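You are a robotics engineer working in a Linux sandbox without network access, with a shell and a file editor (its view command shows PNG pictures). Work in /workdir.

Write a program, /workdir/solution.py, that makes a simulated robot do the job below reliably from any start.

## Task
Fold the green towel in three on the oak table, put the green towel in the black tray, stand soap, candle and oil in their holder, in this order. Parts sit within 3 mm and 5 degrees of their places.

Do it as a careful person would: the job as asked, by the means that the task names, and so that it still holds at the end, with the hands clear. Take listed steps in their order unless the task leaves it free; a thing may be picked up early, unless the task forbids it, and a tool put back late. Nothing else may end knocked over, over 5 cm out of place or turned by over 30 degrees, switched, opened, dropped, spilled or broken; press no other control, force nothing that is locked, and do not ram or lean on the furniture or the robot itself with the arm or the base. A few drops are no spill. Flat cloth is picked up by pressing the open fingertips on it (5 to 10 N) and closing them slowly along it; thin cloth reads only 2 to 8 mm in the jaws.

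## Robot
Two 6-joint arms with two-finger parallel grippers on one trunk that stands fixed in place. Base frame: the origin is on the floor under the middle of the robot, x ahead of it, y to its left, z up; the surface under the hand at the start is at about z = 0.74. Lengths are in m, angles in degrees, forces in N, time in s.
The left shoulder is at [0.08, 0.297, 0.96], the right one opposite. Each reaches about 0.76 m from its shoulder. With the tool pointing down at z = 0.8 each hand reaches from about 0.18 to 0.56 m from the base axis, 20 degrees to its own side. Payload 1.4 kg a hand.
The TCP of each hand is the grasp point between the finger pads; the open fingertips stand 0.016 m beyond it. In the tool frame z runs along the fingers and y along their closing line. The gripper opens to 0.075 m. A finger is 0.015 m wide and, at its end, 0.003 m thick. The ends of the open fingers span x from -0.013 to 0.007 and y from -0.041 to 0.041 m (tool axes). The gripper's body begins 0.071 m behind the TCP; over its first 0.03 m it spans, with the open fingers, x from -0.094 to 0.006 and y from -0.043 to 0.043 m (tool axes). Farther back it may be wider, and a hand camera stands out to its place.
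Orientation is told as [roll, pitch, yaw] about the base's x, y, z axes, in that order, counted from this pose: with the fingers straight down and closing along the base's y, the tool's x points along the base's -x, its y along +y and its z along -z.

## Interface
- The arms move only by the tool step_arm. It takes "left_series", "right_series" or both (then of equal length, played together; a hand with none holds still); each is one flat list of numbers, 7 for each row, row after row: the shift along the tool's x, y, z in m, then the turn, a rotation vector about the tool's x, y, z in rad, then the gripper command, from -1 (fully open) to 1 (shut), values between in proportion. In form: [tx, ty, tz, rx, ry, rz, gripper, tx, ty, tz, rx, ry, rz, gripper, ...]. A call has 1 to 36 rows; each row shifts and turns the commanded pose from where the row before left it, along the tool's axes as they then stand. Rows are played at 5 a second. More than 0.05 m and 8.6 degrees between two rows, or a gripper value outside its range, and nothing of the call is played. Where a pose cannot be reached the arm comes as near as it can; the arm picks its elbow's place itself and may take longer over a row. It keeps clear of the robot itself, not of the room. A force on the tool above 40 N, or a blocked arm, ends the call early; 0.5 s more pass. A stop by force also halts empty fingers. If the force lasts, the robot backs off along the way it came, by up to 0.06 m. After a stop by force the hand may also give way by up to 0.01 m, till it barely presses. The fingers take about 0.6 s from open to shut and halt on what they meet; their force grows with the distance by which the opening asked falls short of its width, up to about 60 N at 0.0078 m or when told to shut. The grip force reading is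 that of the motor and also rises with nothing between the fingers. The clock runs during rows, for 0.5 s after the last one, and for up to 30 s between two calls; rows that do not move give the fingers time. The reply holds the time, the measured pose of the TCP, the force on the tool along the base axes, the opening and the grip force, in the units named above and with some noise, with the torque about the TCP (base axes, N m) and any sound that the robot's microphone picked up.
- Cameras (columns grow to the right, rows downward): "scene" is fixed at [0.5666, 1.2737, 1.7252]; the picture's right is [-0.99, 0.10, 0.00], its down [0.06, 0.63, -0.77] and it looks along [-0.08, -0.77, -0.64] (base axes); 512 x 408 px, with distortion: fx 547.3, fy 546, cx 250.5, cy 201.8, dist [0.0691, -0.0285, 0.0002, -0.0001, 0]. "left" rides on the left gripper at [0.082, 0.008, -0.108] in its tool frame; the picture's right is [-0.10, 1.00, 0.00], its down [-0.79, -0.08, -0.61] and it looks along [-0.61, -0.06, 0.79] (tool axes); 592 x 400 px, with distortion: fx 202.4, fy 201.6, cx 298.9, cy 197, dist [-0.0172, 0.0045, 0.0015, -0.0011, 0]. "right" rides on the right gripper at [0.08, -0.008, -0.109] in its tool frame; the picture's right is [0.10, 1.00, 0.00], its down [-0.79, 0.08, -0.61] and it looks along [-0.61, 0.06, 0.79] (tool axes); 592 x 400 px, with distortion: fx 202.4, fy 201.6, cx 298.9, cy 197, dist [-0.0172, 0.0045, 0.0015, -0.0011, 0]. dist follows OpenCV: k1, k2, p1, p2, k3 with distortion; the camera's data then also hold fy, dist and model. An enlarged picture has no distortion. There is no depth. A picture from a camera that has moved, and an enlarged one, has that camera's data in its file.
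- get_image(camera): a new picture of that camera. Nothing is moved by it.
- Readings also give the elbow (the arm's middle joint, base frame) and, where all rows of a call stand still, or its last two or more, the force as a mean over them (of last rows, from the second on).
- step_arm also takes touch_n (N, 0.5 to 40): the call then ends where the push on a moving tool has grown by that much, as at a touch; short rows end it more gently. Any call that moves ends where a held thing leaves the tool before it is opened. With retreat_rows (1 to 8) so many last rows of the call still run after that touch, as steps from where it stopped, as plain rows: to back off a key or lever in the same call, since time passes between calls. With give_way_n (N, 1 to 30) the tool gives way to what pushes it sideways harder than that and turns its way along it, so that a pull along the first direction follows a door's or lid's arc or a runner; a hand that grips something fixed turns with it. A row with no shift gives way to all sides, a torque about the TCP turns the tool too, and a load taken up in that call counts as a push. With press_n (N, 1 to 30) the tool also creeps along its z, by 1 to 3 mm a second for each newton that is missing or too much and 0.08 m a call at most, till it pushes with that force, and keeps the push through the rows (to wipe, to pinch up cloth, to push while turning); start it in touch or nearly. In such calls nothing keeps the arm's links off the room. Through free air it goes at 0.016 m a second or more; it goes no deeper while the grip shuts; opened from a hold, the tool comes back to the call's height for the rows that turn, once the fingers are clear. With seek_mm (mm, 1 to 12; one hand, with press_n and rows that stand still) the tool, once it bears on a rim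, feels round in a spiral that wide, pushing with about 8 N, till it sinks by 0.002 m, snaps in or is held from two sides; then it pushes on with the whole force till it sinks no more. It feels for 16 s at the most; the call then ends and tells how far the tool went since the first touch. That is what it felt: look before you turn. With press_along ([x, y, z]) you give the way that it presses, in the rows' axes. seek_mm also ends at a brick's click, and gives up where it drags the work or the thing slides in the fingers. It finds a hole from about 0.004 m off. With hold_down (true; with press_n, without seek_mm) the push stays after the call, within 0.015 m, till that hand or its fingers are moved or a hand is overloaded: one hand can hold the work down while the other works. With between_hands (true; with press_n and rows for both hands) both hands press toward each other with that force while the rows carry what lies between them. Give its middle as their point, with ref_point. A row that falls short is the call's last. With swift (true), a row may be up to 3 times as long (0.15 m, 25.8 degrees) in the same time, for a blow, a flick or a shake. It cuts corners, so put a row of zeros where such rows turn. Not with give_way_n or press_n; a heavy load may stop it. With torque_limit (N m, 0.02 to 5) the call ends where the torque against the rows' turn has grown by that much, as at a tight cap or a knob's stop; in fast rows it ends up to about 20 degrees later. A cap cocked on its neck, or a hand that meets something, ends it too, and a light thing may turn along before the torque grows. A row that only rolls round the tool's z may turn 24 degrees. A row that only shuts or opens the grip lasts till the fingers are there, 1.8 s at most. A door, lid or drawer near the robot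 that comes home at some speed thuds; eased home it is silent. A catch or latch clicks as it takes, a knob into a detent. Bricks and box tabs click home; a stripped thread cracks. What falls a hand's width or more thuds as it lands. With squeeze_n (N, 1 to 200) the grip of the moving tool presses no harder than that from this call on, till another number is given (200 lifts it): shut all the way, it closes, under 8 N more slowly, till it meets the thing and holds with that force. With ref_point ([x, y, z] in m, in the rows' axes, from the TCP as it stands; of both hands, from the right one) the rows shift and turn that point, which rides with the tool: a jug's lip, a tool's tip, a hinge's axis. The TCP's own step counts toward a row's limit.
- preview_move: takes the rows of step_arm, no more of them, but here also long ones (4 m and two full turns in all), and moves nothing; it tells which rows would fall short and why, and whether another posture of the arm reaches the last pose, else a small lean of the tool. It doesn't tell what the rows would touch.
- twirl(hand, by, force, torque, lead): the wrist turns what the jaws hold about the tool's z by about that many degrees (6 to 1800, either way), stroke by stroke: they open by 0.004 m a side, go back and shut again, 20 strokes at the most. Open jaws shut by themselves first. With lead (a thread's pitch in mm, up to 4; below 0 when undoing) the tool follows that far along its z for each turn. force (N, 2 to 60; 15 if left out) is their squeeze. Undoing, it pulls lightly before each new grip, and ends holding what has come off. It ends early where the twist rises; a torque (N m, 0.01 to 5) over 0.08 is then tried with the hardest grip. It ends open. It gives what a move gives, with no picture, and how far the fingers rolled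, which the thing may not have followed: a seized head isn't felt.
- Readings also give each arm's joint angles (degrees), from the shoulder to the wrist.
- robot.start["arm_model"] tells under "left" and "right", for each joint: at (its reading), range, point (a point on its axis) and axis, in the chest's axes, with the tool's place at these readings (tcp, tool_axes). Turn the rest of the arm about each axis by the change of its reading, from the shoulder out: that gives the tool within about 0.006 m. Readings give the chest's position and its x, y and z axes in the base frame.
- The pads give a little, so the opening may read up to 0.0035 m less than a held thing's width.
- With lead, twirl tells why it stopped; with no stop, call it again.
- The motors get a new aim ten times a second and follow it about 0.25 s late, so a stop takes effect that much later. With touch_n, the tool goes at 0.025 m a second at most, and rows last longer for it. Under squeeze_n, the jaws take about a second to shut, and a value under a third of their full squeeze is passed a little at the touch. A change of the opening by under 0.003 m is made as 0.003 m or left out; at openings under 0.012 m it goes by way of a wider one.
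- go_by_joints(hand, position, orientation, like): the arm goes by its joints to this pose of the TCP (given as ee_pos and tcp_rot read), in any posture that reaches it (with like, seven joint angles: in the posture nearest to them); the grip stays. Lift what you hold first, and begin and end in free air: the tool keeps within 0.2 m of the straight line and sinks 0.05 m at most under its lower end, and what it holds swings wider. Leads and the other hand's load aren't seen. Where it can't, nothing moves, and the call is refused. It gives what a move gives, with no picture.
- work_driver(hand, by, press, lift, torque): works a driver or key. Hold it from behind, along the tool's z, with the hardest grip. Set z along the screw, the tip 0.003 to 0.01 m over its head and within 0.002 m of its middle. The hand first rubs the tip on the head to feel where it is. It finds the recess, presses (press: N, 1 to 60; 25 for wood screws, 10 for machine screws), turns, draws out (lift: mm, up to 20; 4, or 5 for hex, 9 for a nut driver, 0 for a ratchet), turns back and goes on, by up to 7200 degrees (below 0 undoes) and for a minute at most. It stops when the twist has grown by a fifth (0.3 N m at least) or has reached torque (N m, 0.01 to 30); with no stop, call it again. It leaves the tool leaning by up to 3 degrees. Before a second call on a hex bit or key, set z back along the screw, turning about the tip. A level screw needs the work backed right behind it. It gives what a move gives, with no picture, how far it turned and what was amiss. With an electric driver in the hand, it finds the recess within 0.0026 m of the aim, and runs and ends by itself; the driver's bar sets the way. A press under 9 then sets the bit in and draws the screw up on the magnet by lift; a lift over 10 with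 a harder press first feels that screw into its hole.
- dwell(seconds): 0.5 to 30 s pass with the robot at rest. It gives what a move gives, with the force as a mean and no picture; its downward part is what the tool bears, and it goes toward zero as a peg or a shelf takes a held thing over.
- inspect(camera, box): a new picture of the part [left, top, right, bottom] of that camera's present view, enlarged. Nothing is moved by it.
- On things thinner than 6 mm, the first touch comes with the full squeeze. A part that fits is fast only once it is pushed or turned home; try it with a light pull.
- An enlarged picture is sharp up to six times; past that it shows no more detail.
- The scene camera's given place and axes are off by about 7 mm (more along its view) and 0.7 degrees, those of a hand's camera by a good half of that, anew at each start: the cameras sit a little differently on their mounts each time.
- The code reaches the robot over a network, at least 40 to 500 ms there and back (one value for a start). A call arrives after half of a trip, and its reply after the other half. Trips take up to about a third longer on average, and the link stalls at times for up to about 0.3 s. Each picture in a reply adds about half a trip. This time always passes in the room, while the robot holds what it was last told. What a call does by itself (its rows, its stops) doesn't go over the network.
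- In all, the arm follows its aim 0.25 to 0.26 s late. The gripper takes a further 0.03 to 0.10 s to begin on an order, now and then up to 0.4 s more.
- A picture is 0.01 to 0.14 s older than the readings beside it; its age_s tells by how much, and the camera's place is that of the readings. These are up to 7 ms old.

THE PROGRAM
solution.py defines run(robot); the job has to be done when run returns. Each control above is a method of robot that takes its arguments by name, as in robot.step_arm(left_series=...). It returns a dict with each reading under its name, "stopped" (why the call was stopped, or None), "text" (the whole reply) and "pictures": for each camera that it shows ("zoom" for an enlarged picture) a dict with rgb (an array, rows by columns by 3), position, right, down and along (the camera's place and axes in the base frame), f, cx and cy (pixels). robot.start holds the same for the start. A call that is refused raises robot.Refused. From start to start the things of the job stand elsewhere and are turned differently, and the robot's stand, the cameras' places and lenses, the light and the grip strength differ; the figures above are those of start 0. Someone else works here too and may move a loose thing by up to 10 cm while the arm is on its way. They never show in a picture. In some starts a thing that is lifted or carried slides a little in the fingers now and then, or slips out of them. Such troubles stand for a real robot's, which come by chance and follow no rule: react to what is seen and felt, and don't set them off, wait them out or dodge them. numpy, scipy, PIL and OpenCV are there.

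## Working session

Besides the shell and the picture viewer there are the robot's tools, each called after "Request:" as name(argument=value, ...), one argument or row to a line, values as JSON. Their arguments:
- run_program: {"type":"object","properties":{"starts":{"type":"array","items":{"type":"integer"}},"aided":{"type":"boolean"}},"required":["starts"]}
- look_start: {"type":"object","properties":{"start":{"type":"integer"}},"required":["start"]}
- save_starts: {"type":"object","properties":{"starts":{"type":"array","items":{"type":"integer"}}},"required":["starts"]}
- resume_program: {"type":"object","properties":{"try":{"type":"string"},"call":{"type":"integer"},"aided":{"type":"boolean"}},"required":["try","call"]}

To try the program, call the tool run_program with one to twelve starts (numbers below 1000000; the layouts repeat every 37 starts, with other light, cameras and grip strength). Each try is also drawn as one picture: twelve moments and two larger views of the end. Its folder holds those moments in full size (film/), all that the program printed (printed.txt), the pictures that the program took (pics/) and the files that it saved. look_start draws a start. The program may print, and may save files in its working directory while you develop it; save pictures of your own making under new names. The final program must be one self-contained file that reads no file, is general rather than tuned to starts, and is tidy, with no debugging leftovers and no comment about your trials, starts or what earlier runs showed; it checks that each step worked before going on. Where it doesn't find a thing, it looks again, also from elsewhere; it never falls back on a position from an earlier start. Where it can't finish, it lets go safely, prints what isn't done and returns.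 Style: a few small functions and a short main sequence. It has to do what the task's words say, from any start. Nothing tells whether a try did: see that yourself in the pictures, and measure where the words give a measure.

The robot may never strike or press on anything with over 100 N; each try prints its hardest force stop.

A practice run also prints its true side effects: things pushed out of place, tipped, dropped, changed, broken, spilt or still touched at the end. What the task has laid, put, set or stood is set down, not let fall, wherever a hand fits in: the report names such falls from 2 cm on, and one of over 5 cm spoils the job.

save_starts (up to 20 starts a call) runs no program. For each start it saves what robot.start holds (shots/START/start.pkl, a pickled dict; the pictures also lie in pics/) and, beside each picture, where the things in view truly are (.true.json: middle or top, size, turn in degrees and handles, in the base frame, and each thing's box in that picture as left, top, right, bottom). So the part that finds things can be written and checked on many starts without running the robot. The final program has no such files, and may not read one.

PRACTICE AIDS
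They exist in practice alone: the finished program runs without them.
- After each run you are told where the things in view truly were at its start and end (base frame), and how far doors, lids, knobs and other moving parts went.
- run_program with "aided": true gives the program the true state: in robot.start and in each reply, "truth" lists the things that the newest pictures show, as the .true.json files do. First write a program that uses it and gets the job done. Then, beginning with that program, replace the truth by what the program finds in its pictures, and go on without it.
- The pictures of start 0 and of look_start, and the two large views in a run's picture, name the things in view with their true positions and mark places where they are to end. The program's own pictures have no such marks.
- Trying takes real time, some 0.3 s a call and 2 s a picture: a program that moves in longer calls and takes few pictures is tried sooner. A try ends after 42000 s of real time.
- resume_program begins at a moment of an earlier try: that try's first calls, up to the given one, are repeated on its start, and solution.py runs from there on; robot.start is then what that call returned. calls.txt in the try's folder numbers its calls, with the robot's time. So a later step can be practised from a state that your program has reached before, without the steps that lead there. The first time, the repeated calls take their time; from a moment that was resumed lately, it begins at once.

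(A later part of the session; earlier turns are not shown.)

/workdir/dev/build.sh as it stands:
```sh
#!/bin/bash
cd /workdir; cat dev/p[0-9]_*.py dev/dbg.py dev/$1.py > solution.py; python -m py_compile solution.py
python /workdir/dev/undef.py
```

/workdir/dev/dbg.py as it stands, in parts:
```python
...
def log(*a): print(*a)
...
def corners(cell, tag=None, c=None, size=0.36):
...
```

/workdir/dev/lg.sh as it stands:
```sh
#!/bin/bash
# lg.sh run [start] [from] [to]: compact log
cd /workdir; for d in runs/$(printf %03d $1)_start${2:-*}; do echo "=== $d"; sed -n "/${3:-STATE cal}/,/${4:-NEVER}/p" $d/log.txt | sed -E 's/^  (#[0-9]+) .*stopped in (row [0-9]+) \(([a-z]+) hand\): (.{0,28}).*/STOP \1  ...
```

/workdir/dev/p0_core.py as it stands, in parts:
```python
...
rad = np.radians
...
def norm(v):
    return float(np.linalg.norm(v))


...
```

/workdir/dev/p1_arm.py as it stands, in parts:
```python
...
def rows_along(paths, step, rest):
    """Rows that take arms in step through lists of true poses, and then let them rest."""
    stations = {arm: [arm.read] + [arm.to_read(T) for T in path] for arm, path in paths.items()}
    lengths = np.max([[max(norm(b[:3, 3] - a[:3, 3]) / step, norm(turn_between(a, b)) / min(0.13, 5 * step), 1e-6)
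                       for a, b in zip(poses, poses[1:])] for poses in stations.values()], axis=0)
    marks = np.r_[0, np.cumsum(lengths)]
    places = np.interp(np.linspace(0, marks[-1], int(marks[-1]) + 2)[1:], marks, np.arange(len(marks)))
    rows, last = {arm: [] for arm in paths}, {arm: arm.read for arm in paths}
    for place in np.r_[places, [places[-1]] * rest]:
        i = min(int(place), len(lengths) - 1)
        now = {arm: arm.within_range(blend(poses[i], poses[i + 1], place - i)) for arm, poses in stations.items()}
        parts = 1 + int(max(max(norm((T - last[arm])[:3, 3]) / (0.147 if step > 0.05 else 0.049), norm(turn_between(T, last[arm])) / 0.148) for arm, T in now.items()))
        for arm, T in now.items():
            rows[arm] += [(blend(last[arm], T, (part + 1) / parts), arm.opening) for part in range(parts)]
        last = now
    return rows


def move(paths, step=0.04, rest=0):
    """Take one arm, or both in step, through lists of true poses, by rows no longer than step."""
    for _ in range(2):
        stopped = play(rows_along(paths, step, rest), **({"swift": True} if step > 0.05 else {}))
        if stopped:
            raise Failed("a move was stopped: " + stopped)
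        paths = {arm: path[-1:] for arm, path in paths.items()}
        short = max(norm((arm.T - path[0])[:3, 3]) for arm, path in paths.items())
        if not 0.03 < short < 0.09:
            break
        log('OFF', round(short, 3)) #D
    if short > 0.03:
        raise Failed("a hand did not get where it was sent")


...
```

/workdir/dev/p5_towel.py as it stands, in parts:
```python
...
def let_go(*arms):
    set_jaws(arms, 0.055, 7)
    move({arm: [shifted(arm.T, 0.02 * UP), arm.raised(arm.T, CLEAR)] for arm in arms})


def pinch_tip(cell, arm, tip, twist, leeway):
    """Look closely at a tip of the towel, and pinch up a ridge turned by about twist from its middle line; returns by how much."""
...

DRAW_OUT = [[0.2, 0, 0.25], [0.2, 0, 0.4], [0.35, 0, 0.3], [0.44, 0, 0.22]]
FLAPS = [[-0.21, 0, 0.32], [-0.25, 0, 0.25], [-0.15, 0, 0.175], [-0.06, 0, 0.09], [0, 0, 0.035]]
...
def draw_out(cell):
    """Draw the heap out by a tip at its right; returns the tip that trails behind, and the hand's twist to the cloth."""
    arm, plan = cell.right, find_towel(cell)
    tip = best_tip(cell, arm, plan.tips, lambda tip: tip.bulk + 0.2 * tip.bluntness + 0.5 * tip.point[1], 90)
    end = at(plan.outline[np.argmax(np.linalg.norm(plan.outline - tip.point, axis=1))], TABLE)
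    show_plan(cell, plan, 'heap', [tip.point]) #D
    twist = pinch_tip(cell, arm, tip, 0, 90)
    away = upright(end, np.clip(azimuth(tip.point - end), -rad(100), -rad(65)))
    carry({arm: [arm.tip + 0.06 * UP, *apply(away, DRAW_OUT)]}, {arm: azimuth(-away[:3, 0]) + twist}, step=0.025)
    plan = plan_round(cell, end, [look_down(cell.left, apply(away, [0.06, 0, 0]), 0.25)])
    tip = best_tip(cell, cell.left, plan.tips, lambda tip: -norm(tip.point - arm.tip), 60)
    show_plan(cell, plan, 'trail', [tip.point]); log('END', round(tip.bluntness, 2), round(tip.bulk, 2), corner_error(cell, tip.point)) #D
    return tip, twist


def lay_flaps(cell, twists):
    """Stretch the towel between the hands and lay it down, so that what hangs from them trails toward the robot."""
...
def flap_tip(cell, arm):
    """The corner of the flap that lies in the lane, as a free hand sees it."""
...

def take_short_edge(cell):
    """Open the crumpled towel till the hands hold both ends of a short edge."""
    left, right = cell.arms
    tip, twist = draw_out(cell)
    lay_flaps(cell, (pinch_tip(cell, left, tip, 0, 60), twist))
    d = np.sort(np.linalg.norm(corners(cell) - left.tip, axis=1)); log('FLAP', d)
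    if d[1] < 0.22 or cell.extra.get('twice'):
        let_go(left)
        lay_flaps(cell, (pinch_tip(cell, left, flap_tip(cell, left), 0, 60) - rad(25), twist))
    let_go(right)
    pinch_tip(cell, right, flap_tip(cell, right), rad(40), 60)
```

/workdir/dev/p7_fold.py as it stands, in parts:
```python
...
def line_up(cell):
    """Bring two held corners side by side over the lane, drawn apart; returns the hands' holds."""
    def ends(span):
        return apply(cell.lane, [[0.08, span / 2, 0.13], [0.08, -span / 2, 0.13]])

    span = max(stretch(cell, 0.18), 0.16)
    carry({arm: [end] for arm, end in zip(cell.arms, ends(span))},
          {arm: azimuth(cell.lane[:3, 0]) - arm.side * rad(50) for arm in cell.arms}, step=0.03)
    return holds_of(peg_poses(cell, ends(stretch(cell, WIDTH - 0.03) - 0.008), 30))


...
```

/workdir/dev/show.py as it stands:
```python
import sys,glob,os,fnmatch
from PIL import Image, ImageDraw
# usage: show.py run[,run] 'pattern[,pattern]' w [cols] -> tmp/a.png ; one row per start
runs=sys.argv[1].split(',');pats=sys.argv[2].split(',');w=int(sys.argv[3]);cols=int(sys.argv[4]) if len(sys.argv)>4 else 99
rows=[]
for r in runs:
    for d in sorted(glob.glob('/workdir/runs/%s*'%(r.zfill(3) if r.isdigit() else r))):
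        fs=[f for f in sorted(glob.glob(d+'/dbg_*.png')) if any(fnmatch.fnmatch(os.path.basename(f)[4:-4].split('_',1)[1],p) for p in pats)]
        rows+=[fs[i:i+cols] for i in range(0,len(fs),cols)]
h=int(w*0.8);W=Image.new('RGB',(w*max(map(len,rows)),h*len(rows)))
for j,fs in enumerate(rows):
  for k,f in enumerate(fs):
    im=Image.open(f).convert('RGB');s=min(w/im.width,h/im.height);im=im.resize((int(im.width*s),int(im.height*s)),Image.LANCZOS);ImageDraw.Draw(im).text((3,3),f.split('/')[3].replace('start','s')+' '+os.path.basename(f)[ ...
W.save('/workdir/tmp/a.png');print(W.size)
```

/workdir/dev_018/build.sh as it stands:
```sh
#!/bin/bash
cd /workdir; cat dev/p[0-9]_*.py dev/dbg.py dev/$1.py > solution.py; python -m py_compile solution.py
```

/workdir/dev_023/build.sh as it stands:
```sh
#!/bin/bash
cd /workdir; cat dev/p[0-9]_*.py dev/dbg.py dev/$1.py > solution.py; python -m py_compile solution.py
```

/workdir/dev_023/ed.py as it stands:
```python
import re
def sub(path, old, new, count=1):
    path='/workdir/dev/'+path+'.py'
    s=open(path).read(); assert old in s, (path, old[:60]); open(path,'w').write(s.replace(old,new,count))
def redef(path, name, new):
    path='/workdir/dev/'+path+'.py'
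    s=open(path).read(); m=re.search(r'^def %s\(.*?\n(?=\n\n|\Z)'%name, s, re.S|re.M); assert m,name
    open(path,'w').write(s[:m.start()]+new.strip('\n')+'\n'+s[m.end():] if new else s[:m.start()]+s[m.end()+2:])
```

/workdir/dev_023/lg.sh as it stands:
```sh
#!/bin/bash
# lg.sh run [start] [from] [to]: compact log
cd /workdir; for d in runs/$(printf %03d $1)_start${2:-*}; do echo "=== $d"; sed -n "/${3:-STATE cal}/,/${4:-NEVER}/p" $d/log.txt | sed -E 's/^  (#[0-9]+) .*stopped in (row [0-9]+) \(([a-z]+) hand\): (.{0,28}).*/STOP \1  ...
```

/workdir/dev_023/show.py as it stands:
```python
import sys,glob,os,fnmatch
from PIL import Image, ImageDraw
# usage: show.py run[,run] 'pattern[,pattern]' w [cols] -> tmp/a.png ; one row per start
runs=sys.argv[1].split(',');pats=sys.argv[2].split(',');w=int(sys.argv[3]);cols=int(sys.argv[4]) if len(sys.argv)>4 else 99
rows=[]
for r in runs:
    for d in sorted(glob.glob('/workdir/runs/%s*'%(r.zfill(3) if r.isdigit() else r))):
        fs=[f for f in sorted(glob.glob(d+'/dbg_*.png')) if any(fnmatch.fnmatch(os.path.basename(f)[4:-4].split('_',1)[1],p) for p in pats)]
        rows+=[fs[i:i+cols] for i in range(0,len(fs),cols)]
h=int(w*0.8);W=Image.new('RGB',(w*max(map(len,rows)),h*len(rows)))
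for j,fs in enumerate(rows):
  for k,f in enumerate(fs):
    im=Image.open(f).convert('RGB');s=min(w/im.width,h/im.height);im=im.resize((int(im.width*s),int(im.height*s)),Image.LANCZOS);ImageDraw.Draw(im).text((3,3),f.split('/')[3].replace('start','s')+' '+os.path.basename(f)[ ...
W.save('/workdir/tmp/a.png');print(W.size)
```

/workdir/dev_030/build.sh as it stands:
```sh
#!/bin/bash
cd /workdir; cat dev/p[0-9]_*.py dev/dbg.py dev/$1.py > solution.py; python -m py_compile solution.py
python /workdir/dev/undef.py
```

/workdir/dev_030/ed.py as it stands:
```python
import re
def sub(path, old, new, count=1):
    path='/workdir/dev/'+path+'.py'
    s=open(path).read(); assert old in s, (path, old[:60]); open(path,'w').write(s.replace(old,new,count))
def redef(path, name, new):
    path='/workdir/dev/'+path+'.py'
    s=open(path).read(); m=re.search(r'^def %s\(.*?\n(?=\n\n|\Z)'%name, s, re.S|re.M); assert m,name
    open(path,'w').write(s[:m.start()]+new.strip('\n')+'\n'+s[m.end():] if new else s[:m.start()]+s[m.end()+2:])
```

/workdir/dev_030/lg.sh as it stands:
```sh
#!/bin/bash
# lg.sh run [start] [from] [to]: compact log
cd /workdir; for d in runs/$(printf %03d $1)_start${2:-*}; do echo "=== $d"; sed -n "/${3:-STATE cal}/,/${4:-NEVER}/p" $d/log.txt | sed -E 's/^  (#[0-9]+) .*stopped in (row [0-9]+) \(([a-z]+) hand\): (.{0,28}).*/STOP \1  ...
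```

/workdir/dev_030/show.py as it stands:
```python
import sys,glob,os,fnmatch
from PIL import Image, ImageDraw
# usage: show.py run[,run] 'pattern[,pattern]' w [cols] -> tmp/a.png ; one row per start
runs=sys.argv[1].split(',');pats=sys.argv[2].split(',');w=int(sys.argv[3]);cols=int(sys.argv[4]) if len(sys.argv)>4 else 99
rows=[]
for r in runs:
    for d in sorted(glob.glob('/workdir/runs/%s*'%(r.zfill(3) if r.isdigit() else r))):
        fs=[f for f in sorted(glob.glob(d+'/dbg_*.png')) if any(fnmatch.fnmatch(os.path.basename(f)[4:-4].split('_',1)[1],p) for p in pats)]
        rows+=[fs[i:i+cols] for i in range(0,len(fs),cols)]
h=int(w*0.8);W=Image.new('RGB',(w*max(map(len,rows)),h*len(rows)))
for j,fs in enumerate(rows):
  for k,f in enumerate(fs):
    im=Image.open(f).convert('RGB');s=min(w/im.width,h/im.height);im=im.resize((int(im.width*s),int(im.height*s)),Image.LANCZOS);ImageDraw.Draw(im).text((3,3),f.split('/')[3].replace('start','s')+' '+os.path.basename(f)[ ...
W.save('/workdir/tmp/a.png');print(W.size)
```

```bash
cd /workdir && python - <<'E'
from PIL import Image, ImageDraw
import glob
W=Image.new('RGB',(1560,4*300))
for k,s in enumerate((10,12,15,26,3,36,16,28)):
    f=sorted(glob.glob(f'/workdir/runs/031_start{s}/pics/*left.png'))
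    a=Image.open(f[1]).convert('RGB').crop((200,20,400,200)).resize((333,300),Image.LANCZOS)
    b=Image.open(f[2]).convert('RGB').resize((444,300),Image.LANCZOS)
    ImageDraw.Draw(a).text((3,3),str(s),fill=(255,255,0))
    W.paste(a,(780*(k%2),300*(k//2)));W.paste(b,(780*(k%2)+333,300*(k//2)))
W.save('tmp/a.png')
E
```

```text
(no output)
```

View /workdir/tmp/a.png

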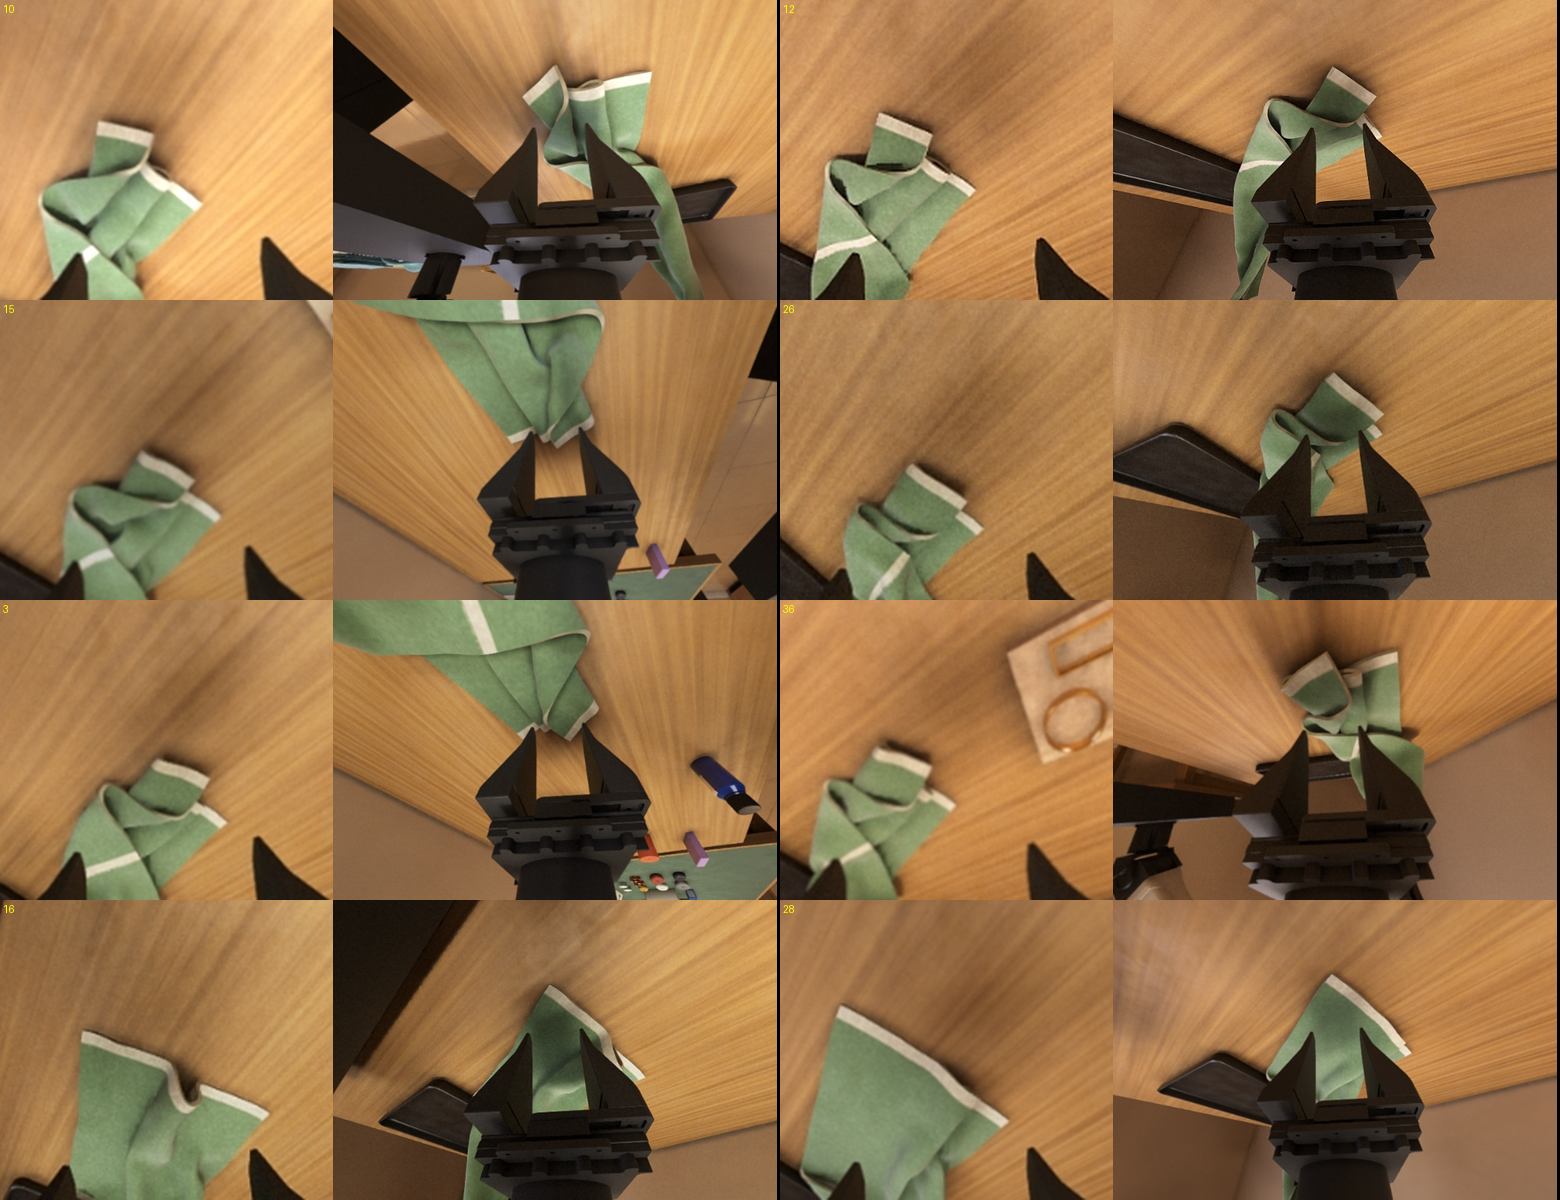

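```bash
cd /workdir/dev && cp -r ../dev ../dev_033
python - <<'E'
from ed import *
sub('p5_towel','DRAW_OUT = [[0.2, 0, 0.25], [0.2, 0, 0.4], [0.35, 0, 0.3], [0.44, 0, 0.22]]','DRAW_OUT = [[0.3, 0, 0.2], [0.45, 0, 0.22]]')
sub('p5_towel',"lambda tip: -norm(tip.point - arm.tip), 60)","lambda tip: tip.point @ away[:3, :2] @ [1, 0.8], 60)")
redef('p5_towel','take_short_edge','''
def take_short_edge(cell):
    """Open the crumpled towel till the hands hold both ends of a short edge."""
    left, right = cell.arms
    tip, twist = draw_out(cell)
    lay_flaps(cell, (pinch_tip(cell, left, tip, rad(45), 60) - rad(20), twist))
    d = np.sort(np.linalg.norm(corners(cell) - left.tip, axis=1)); log('FLAP', d) #D
    let_go(right)
    pinch_tip(cell, right, flap_tip(cell, right), rad(45), 60)
''')
sub('p7_fold',"arm.side * rad(50) for arm","arm.side * rad(80) for arm")
sub('p7_fold',"- 0.008), 30))","- 0.008)))")
sub('p1_arm',', **({"swift": True} if step > 0.05 else {}))',')')
sub('p1_arm','(0.147 if step > 0.05 else 0.049)','0.049')
E
grep -n "short by\|OFF" -A0 ../runs/033_start12/log.txt ../runs/033_start16/log.txt ../runs/033_start26/log.txt | cut -c1-600; ./build.sh x17
```

```text
../runs/033_start12/log.txt:55:  #73 t=138/485 L18 [0.533 0.083 0.798] w3.0 F[ 4 -1 -1] R18 [ 0.341 -0.019  0.787] w4.2 F[ 4  3 -1]   ['left hand out of reach, approached as far as the arm can: row 2 (row 2: the arm would meet the other arm; short by 0.005 m and 5.0 degrees)'] [[18.0, 59.0, 0.0, 59.6, 54.1, 84.0, 86.7], [39.1, 41.9, 0.0, 93.0, 39.8, 82.6, 27.2]]
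--
../runs/033_start16/log.txt:59:  #78 t=160/596 R15 [ 0.354 -0.02   0.889] w46.4 F[ 2 -9 -3]   ['right hand out of reach, approached as far as the arm can: row 12 (row 12: the arm would meet the other arm; short by 0.024 m and 2.0 degrees)', 'the right forearm leant on something, up to 13 N'] [[53.0, 31.3, 0.0, 87.1, 65.4, 98.8, -109.9]]
../runs/033_start16/log.txt:60:OFF 0.081
../runs/033_start16/log.txt:61:  #79 t=161/601 R4 [ 0.354 -0.019  0.888] w46.4 F[ 1 -8 -2]   ['right hand out of reach, approached as far as the arm can: row 1 (row 1: the arm would meet the other arm; short by 0.025 m and 1.0 degrees)', 'the right forearm leant on something, up to 10 N'] [[53.1, 31.5, 0.0, 87.0, 65.4, 98.8, -109.9]]
../runs/033_start16/log.txt:62:OFF 0.08
--
../runs/033_start26/log.txt:49:  #66 t=122/443 R15 [0.365 0.008 0.901] w46.0 F[-2 -2  0]   ['right hand out of reach, approached as far as the arm can: row 11 (row 11: the arm would meet the other arm; short by 0.035 m and 2.0 degrees)'] [[53.4, 27.0, 0.0, 91.5, 54.5, 97.3, -113.1]]
```

Request:
run_program(
  starts=[3,10,12,15,16,24,26,28,29,30,36],
  aided=true,
)

```text
start 3: the program ran to its end; ended at 149 s after 85 calls; force stops 0; side effects: guest towel is still touched; picture: runs/034_start3/film.png
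truly, at the start (base frame, m): green towel middle [0.495, 0.007, 0.765], its own corners [[0.396, 0.096, 0.749], [0.494, 0.068, 0.743], [0.59, -0.105, 0.757], [0.513, 0.061, 0.745]], 22% lying open; oak table top [0.585, -0.03, 0.74], turned 90.0 degrees; guest tray top [0.56, -0.461, 0.745], turned -98.0 degrees; stone holder middle [0.607, 0.215, 0.755], turned 162.0 degrees; guest soap middle [0.36, 0.471, 0.77], turned -100.0 degrees; votive candle middle [0.47, 0.422, 0.767], turned 140.0 degrees; bath oil middle [0.326, 0.18, 0.782], turned 167.0 degrees
truly, at the end (base frame, m): green towel middle [0.651, -0.099, 1.018], its own corners [[0.649, 0.046, 1.19], [0.632, -0.225, 1.192], [0.631, -0.241, 0.778], [0.64, 0.041, 0.782]], 12% lying open; oak table top [0.585, -0.03, 0.74], turned 90.0 degrees; guest tray top [0.56, -0.461, 0.745], turned -98.0 degrees; stone holder middle [0.607, 0.215, 0.755], turned 162.0 degrees; guest soap middle [0.36, 0.471, 0.77], turned -100.0 degrees; votive candle middle [0.47, 0.422, 0.767], turned 140.0 degrees; bath oil middle [0.326, 0.18, 0.782], turned 167.0 degrees

start 10: the program ran to its end; ended at 94 s after 44 calls; force stops 0; side effects: guest towel is still touched; picture: runs/034_start10/film.png
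truly, at the start (base frame, m): green towel middle [0.401, -0.114, 0.768], its own corners [[0.36, 0.003, 0.743], [0.426, -0.079, 0.743], [0.443, -0.258, 0.744], [0.422, -0.063, 0.743]], 20% lying open; oak table top [0.535, -0.08, 0.74], turned 90.0 degrees; guest tray top [0.49, -0.521, 0.745], turned -82.0 degrees; stone holder middle [0.521, 0.131, 0.755], turned 88.0 degrees; guest soap middle [0.563, 0.296, 0.77], turned -6.0 degrees; votive candle middle [0.375, 0.419, 0.767], turned -61.0 degrees; bath oil middle [0.279, 0.32, 0.782], turned -113.0 degrees
truly, at the end (base frame, m): green towel middle [0.565, -0.18, 0.76], its own corners [[0.543, 0.035, 0.822], [0.533, -0.019, 0.743], [0.652, -0.448, 0.749], [0.598, -0.236, 0.743]], 30% lying open; oak table top [0.535, -0.08, 0.74], turned 90.0 degrees; guest tray top [0.49, -0.521, 0.745], turned -82.0 degrees; stone holder middle [0.521, 0.131, 0.755], turned 88.0 degrees; guest soap middle [0.563, 0.296, 0.77], turned -6.0 degrees; votive candle middle [0.375, 0.419, 0.767], turned -61.0 degrees; bath oil middle [0.279, 0.32, 0.782], turned -113.0 degrees; black tray middle [0.49, -0.521, 0.751], turned -82.0 degrees

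start 12: the program ran to its end; ended at 151 s after 83 calls; force stops 0; side effects: guest towel is still touched; picture: runs/034_start12/film.png
truly, at the start (base frame, m): green towel middle [0.524, -0.047, 0.769], its own corners [[0.459, 0.063, 0.743], [0.543, -0.007, 0.743], [0.587, -0.179, 0.743], [0.603, -0.001, 0.744]], 19% lying open; oak table top [0.535, -0.08, 0.74], turned 90.0 degrees; guest tray top [0.466, -0.406, 0.745], turned -83.0 degrees; stone holder middle [0.476, 0.332, 0.755], turned -138.0 degrees; guest soap middle [0.291, 0.345, 0.77], turned 80.0 degrees; votive candle middle [0.333, 0.243, 0.767], turned -171.0 degrees; bath oil middle [0.349, 0.348, 0.782], turned 150.0 degrees
truly, at the end (base frame, m): green towel middle [0.651, -0.047, 1.028], its own corners [[0.642, 0.089, 1.153], [0.63, -0.199, 1.173], [0.666, -0.178, 0.781], [0.64, 0.106, 0.803]], 12% lying open; oak table top [0.535, -0.08, 0.74], turned 90.0 degrees; guest tray top [0.466, -0.406, 0.745], turned -83.0 degrees; stone holder middle [0.476, 0.332, 0.755], turned -138.0 degrees; guest soap middle [0.291, 0.345, 0.77], turned 80.0 degrees; votive candle middle [0.333, 0.243, 0.767], turned -171.0 degrees; bath oil middle [0.349, 0.348, 0.782], turned 150.0 degrees

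start 15: the program ran to its end; ended at 78 s after 44 calls; force stops 0; side effects: guest towel is still touched; picture: runs/034_start15/film.png
truly, at the start (base frame, m): green towel middle [0.486, 0.015, 0.765], its own corners [[0.394, 0.092, 0.747], [0.473, 0.072, 0.743], [0.604, -0.083, 0.746], [0.472, 0.066, 0.748]], 20% lying open; oak table top [0.585, -0.03, 0.74], turned 90.0 degrees; guest tray top [0.518, -0.371, 0.745], turned -89.0 degrees; stone holder middle [0.476, 0.241, 0.755], turned -175.0 degrees; guest soap middle [0.312, 0.435, 0.77], turned 80.0 degrees; votive candle middle [0.431, 0.357, 0.767], turned 164.0 degrees; bath oil middle [0.523, 0.363, 0.782], turned -167.0 degrees
truly, at the end (base frame, m): green towel middle [0.595, -0.093, 0.76], its own corners [[0.582, 0.089, 0.79], [0.491, 0.041, 0.743], [0.632, -0.375, 0.759], [0.544, -0.205, 0.743]], 29% lying open; oak table top [0.585, -0.03, 0.74], turned 90.0 degrees; guest tray top [0.518, -0.371, 0.745], turned -89.0 degrees; stone holder middle [0.476, 0.241, 0.755], turned -175.0 degrees; guest soap middle [0.312, 0.435, 0.77], turned 80.0 degrees; votive candle middle [0.431, 0.357, 0.767], turned 164.0 degrees; bath oil middle [0.523, 0.363, 0.782], turned -167.0 degrees; black tray middle [0.518, -0.371, 0.751], turned -89.0 degrees

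start 16: the program ran to its end; ended at 167 s after 79 calls; force stops 0; side effects: none; picture: runs/034_start16/film.png
truly, at the start (base frame, m): green towel middle [0.402, -0.013, 0.768], its own corners [[0.291, 0.049, 0.747], [0.392, 0.048, 0.742], [0.529, -0.086, 0.743], [0.395, 0.051, 0.764]], 18% lying open; guest tray top [0.415, -0.427, 0.745], turned -93.0 degrees; stone holder middle [0.621, 0.27, 0.755], turned 11.0 degrees; guest soap middle [0.254, 0.446, 0.77], turned -29.0 degrees; votive candle middle [0.433, 0.455, 0.767], turned -173.0 degrees; bath oil middle [0.279, 0.336, 0.782], turned -2.0 degrees
truly, at the end (base frame, m): green towel middle [0.473, -0.078, 0.753], its own corners [[0.353, 0.083, 0.743], [0.331, -0.198, 0.743], [0.443, -0.085, 0.743], [0.627, -0.1, 0.756]], 38% lying open; oak table top [0.485, -0.03, 0.74], turned 90.0 degrees; guest tray top [0.415, -0.427, 0.745], turned -93.0 degrees; stone holder middle [0.621, 0.27, 0.755], turned 11.0 degrees; guest soap middle [0.254, 0.446, 0.77], turned -29.0 degrees; votive candle middle [0.433, 0.455, 0.767], turned -173.0 degrees; bath oil middle [0.279, 0.336, 0.782], turned -2.0 degrees; black tray middle [0.415, -0.427, 0.751], turned -93.0 degrees

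start 24: the program ran to its end; ended at 71 s after 42 calls; force stops 0; side effects: guest towel is still touched; picture: runs/034_start24/film.png
truly, at the start (base frame, m): green towel middle [0.46, 0.047, 0.766], its own corners [[0.345, 0.109, 0.748], [0.44, 0.112, 0.743], [0.586, -0.03, 0.743], [0.456, 0.113, 0.747]], 20% lying open; oak table top [0.485, 0.07, 0.74], turned 90.0 degrees; guest tray top [0.352, -0.344, 0.745], turned -95.0 degrees; stone holder middle [0.45, 0.545, 0.755], turned 66.0 degrees; guest soap middle [0.367, 0.377, 0.77], turned -162.0 degrees; votive candle middle [0.289, 0.521, 0.767], turned 123.0 degrees; bath oil middle [0.2, 0.476, 0.782], turned 176.0 degrees; black tray middle [0.352, -0.344, 0.751], turned -95.0 degrees
truly, at the end (base frame, m): green towel middle [0.576, -0.143, 0.75], its own corners [[0.542, 0.123, 0.75], [0.426, -0.048, 0.743], [0.708, -0.407, 0.743], [0.476, -0.315, 0.748]], 55% lying open; guest tray top [0.352, -0.344, 0.745], turned -95.0 degrees; stone holder middle [0.45, 0.545, 0.755], turned 66.0 degrees; guest soap middle [0.367, 0.377, 0.77], turned -162.0 degrees; votive candle middle [0.289, 0.521, 0.767], turned 123.0 degrees; bath oil middle [0.2, 0.476, 0.782], turned 176.0 degrees; black tray middle [0.352, -0.344, 0.751], turned -95.0 degrees

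start 26: the program ran to its end; ended at 69 s after 45 calls; force stops 0; side effects: guest towel is still touched; picture: runs/034_start26/film.png
truly, at the start (base frame, m): green towel middle [0.476, -0.023, 0.763], its own corners [[0.377, 0.067, 0.749], [0.475, 0.031, 0.744], [0.567, -0.144, 0.743], [0.505, 0.032, 0.743]], 25% lying open; oak table top [0.485, -0.03, 0.74], turned 90.0 degrees; guest tray top [0.454, -0.39, 0.745], turned -109.0 degrees; stone holder middle [0.53, 0.456, 0.755], turned 40.0 degrees; guest soap middle [0.304, 0.257, 0.77], turned 95.0 degrees; votive candle middle [0.456, 0.267, 0.767], turned 12.0 degrees; bath oil middle [0.391, 0.318, 0.782], turned 170.0 degrees; black pebble middle [0.309, 0.831, 0.748], turned -93.0 degrees
truly, at the end (base frame, m): green towel middle [0.574, -0.096, 0.756], its own corners [[0.572, 0.089, 0.785], [0.487, 0.039, 0.745], [0.648, -0.366, 0.772], [0.469, -0.266, 0.743]], 36% lying open; oak table top [0.485, -0.03, 0.74], turned 90.0 degrees; guest tray top [0.454, -0.39, 0.745], turned -109.0 degrees; stone holder middle [0.53, 0.456, 0.755], turned 40.0 degrees; guest soap middle [0.304, 0.257, 0.77], turned 95.0 degrees; votive candle middle [0.456, 0.267, 0.767], turned 12.0 degrees; bath oil middle [0.391, 0.318, 0.782], turned 170.0 degrees; black tray middle [0.454, -0.39, 0.751], turned -109.0 degrees

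start 28: the program ran to its end; ended at 38 s after 19 calls; force stops 0; side effects: guest towel is still touched; picture: runs/034_start28/film.png
truly, at the start (base frame, m): green towel middle [0.514, -0.077, 0.768], its own corners [[0.439, 0.024, 0.748], [0.53, -0.015, 0.743], [0.614, -0.188, 0.743], [0.525, -0.015, 0.761]], 18% lying open; guest tray top [0.5, -0.436, 0.745], turned -100.0 degrees; stone holder middle [0.47, 0.228, 0.755], turned 43.0 degrees; guest soap middle [0.278, 0.403, 0.77], turned -136.0 degrees; votive candle middle [0.387, 0.372, 0.767], turned -126.0 degrees; bath oil middle [0.314, 0.278, 0.782], turned 146.0 degrees; black tray middle [0.5, -0.436, 0.751], turned -100.0 degrees
truly, at the end (base frame, m): green towel middle [0.573, -0.251, 0.865], its own corners [[0.499, -0.102, 0.774], [0.587, -0.108, 0.743], [0.615, -0.41, 0.941], [0.62, -0.279, 0.956]], 20% lying open; oak table top [0.535, -0.08, 0.74], turned 90.0 degrees; guest tray top [0.5, -0.436, 0.745], turned -100.0 degrees; stone holder middle [0.47, 0.228, 0.755], turned 43.0 degrees; guest soap middle [0.278, 0.403, 0.77], turned -136.0 degrees; votive candle middle [0.387, 0.372, 0.767], turned -126.0 degrees; bath oil middle [0.314, 0.278, 0.782], turned 146.0 degrees; black tray middle [0.5, -0.436, 0.751], turned -100.0 degrees

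start 29: the program ran to its end; ended at 156 s after 83 calls; force stops 0; side effects: guest towel is still touched; picture: runs/034_start29/film.png
truly, at the start (base frame, m): green towel middle [0.433, 0.174, 0.769], its own corners [[0.34, 0.258, 0.748], [0.43, 0.236, 0.743], [0.551, 0.085, 0.743], [0.46, 0.244, 0.743]], 18% lying open; oak table top [0.485, 0.17, 0.74], turned 90.0 degrees; guest tray top [0.375, -0.187, 0.745], turned -68.0 degrees; stone holder middle [0.33, 0.415, 0.755], turned -9.0 degrees; guest soap middle [0.407, 0.639, 0.77], turned -24.0 degrees; votive candle middle [0.483, 0.529, 0.767], turned 58.0 degrees; bath oil middle [0.52, 0.645, 0.782], turned 152.0 degrees; black tray middle [0.375, -0.187, 0.751], turned -68.0 degrees
truly, at the end (base frame, m): green towel middle [0.642, 0.161, 1.073], its own corners [[0.641, 0.267, 1.089], [0.634, 0.071, 1.144], [0.649, 0.131, 0.82], [0.683, 0.082, 0.927]], 12% lying open; oak table top [0.485, 0.17, 0.74], turned 90.0 degrees; guest tray top [0.375, -0.187, 0.745], turned -68.0 degrees; stone holder middle [0.33, 0.415, 0.755], turned -9.0 degrees; guest soap middle [0.407, 0.639, 0.77], turned -24.0 degrees; votive candle middle [0.483, 0.529, 0.767], turned 58.0 degrees; bath oil middle [0.52, 0.645, 0.782], turned 152.0 degrees

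start 30: the program ran to its end; ended at 89 s after 46 calls; force stops 0; side effects: guest towel is still touched; picture: runs/034_start30/film.png
truly, at the start (base frame, m): green towel middle [0.492, -0.033, 0.766], its own corners [[0.388, 0.033, 0.751], [0.486, 0.029, 0.743], [0.62, -0.109, 0.743], [0.486, 0.037, 0.743]], 18% lying open; oak table top [0.535, -0.08, 0.74], turned 90.0 degrees; guest tray top [0.413, -0.448, 0.745], turned -85.0 degrees; stone holder middle [0.613, 0.168, 0.755], turned -73.0 degrees; guest soap middle [0.315, 0.2, 0.77], turned -63.0 degrees; votive candle middle [0.312, 0.361, 0.767], turned 130.0 degrees; bath oil middle [0.517, 0.342, 0.782], turned -99.0 degrees; black pebble middle [0.359, 0.781, 0.748], turned -93.0 degrees; red pebble middle [0.445, 0.789, 0.749], turned -95.0 degrees
truly, at the end (base frame, m): green towel middle [0.574, -0.179, 0.752], its own corners [[0.546, 0.063, 0.768], [0.396, -0.124, 0.748], [0.632, -0.451, 0.743], [0.588, -0.341, 0.753]], 44% lying open; oak table top [0.535, -0.08, 0.74], turned 90.0 degrees; guest tray top [0.413, -0.448, 0.745], turned -85.0 degrees; stone holder middle [0.613, 0.168, 0.755], turned -73.0 degrees; guest soap middle [0.315, 0.2, 0.77], turned -63.0 degrees; votive candle middle [0.312, 0.361, 0.767], turned 130.0 degrees; bath oil middle [0.517, 0.342, 0.782], turned -99.0 degrees; black tray middle [0.413, -0.448, 0.751], turned -85.0 degrees

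start 36: the program ran to its end; ended at 144 s after 82 calls; force stops 0; side effects: guest towel is still touched; picture: runs/034_start36/film.png
truly, at the start (base frame, m): green towel middle [0.54, 0.005, 0.768], its own corners [[0.471, 0.111, 0.746], [0.547, 0.068, 0.743], [0.608, -0.124, 0.744], [0.574, 0.048, 0.743]], 19% lying open; oak table top [0.535, 0.02, 0.74], turned 90.0 degrees; guest tray top [0.506, -0.349, 0.745], turned -85.0 degrees; stone holder middle [0.546, 0.203, 0.755], turned 82.0 degrees; guest soap middle [0.393, 0.326, 0.77], turned 94.0 degrees; votive candle middle [0.452, 0.396, 0.767], turned 136.0 degrees; bath oil middle [0.634, 0.384, 0.782], turned -65.0 degrees; black pebble middle [0.359, 0.881, 0.748], turned -93.0 degrees; red pebble middle [0.445, 0.889, 0.749], turned -95.0 degrees; black tray middle [0.506, -0.349, 0.751], turned -85.0 degrees
truly, at the end (base frame, m): green towel middle [0.645, -0.03, 1.047], its own corners [[0.632, 0.089, 1.116], [0.649, -0.189, 1.157], [0.655, -0.144, 0.804], [0.601, 0.091, 0.84]], 12% lying open; oak table top [0.535, 0.02, 0.74], turned 90.0 degrees; guest tray top [0.506, -0.349, 0.745], turned -85.0 degrees; stone holder middle [0.546, 0.203, 0.755], turned 82.0 degrees; guest soap middle [0.393, 0.326, 0.77], turned 94.0 degrees; votive candle middle [0.452, 0.396, 0.767], turned 136.0 degrees; bath oil middle [0.634, 0.384, 0.782], turned -65.0 degrees
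```

```bash
cd /workdir && X=STOP dev/lg.sh 34 | sed -E 's/STRETCH \[([0-9]+ )*([0-9]+)\]/S \2/g; s/PINCH/P/g; s/tilt/t/g; s/twist/w/g' && python dev/show.py 34 'trail,diag,flaps,hang,open' 230
```

```text
=== runs/034_start10
P r 0 4.6 t 0 w -60 r:c2@23;END .35 .3 [-51 -38 -21];P l 0 8.4 t 32 w -75 l:c0@62 r:c2@25;S 460 446 l:c0@61 r:c2@24;FLAP [.041 .061 .262 .47];FAILED go no second corner of the towel lies open ['go' 'take_short_edge' 'flap_tip'];
=== runs/034_start12
P r 0 5.1 t 32 w 0 r:c2@44;END .3 .28 [-38 -41 -9];P l 0 2.4 t 24 w 30 l:c0@27 r:c2@42;S 523 508 l:c0@33 r:c2@40;FLAP [.028 .27 .376 .549];P r 0 4.2 t 4 w 45 l:c0@38 r:c1@38;S 230 233 l:c0@28 r:c1@38;S 269 258 l:c0@39 r:c1@36;HANG [[102 147 98] [168 -129 51] [146 132 460] [126 -147 470]];NEAR .284 .284 [[26 133 3] [4 -150 3] [183 168 3] [161 -128 3]];PEG [4.8 3.9] .234 t [12 8] l:c0@37 r:c1@34;HANG [[306 167 64] [325 -119 41] [302 146 413] [292 -142 433]];
=== runs/034_start15
P r 0 2.8 t 36 w -45 r:c2@21;END .31 .3 [-54 -26 -20];P l 0 8.3 t 4 w 45 l:c0@32 r:c2@22;S 521 511 l:c0@34 r:c2@20;FLAP [.034 .115 .343 .52];FAILED go no second corner of the towel lies open ['go' 'take_short_edge' 'flap_tip'];
=== runs/034_start16
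P r 0 3.9 t 20 w 0 r:c2@46;END .27 .24 [1 -2 1];P l 0 5.5 t 0 w 45 l:c0@31 r:c2@41;S 527 514 l:c0@34 r:c2@41;FLAP [.036 .225 .42 .565];P r 0 5.5 t 12 w 30 l:c0@43 r:c1@40;S 187 189 l:c0@36 r:c1@41;S 246 234 l:c0@34 r:c1@37;HANG [[223 -40 179] [142 -59 58] [152 133 495] [129 -139 483]];NEAR .191 .214 [[44 149 3] [16 -141 3] [126 -22 3] [313 -33 11]];PEG [.0 5.1] .125 t [28 28] r:c1@54;
=== runs/034_start24
P r 0 4.3 t 32 w -60 r:c2@13;END .27 .23 [-1 -3 1];P l 0 5.3 t 0 w 45 l:c0@27 r:c2@14;S 524 516 l:c0@29 r:c2@14;FLAP [.029 .196 .427 .526];FAILED go no second corner of the towel lies open ['go' 'take_short_edge' 'flap_tip'];
=== runs/034_start26
P r 0 4.6 t 20 w 0 r:c2@35;END .32 .27 [-67 -24 -22];P l 0 8.6 t 8 w 45 l:c0@36 r:c2@37;S 522 509 l:c0@32 r:c2@34;FLAP [.036 .109 .382 .533];FAILED go no second corner of the towel lies open ['go' 'take_short_edge' 'flap_tip'];
=== runs/034_start28
P r 0 6.0 t 12 w 15 r:c2@20;END .33 .27 [-31 -53 -30];FAILED go a corner of the towel is out of reach ['go' 'take_short_edge' 'pinch_tip' 'aim'];
=== runs/034_start29
P r 0 4.3 t 40 w -30 r:c2@25;END .29 .26 [-1 -1 1];P l 0 3.9 t 0 w 45 l:c0@27 r:c2@44;S 524 508 l:c0@26 r:c2@43;FLAP [.023 .201 .378 .563];P r 0 3.9 t 36 w 45 l:c0@36 r:c1@31;S 194 194 l:c0@25 r:c1@32;S 237 226 l:c0@24 r:c1@35;HANG [[121 45 180] [159 -77 56] [145 119 504] [123 -130 473]];NEAR .268 .258 [[39 135 3] [14 -148 3] [372 40 3] [160 -69 5]];PEG [3.2 4.3] .158 t [16 28] l:c0@74 r:c1@57;HANG [[353 -31 81] [383 -75 189] [328 105 349] [316 -89 404]];
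=== runs/034_start3
P r 0 3.9 t 32 w -45 r:c2@40;END .35 .28 [-38 -40 -6];P l 0 4.8 t 4 w 45 l:c0@26 r:c2@41;S 521 508 l:c0@23 r:c2@40;FLAP [.024 .207 .368 .524];P r 0 3.7 t 28 w 45 l:c0@15 r:c1@32;S 188 186 l:c0@22 r:c1@31;S 254 243 l:c0@25 r:c1@30;HANG [[113 124 55] [56 -151 61] [131 129 473] [121 -136 474]];NEAR .24 .298 [[-24 126 3] [-9 -150 3] [116 128 3] [112 -167 5]];PEG [3.9 4.4] .25 t [18 8] l:c0@32 r:c1@12;HANG [[309 142 42] [295 -136 39] [315 147 450] [303 -124 452]];
=== runs/034_start30
P r 0 4.3 t 36 w 75 r:c2@21;END .28 .25 [-1 -4 1];P l 0 5.6 t 0 w 60 l:c0@36 r:c2@24;S 516 498 l:c0@37 r:c2@26;FLAP [.021 .213 .412 .495];FAILED go no second corner of the towel lies open ['go' 'take_short_edge' 'flap_tip'];
=== runs/034_start36
P r 0 11.5 t 32 w -15 r:c2@34;END .37 .31 [-46 -45 -11];P l 0 2.8 t 28 w 45 l:c0@40 r:c2@25;S 521 513 l:c0@48 r:c2@26;FLAP [.048 .26 .385 .534];P r 0 3.9 t 4 w 45 l:c0@45 r:c1@30;S 226 225 l:c0@46 r:c1@30;S 269 255 l:c0@45 r:c1@28;HANG [[92 84 148] [183 -76 55] [159 104 493] [141 -140 471]];NEAR .278 .282 [[64 128 3] [34 -145 3] [183 85 3] [175 -80 3]];PEG [5.3 5.0] .232 t [13 8] l:c0@36 r:c1@53;HANG [[285 150 100] [336 -93 64] [306 140 376] [318 -138 417]];
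(1380, 2024)
```

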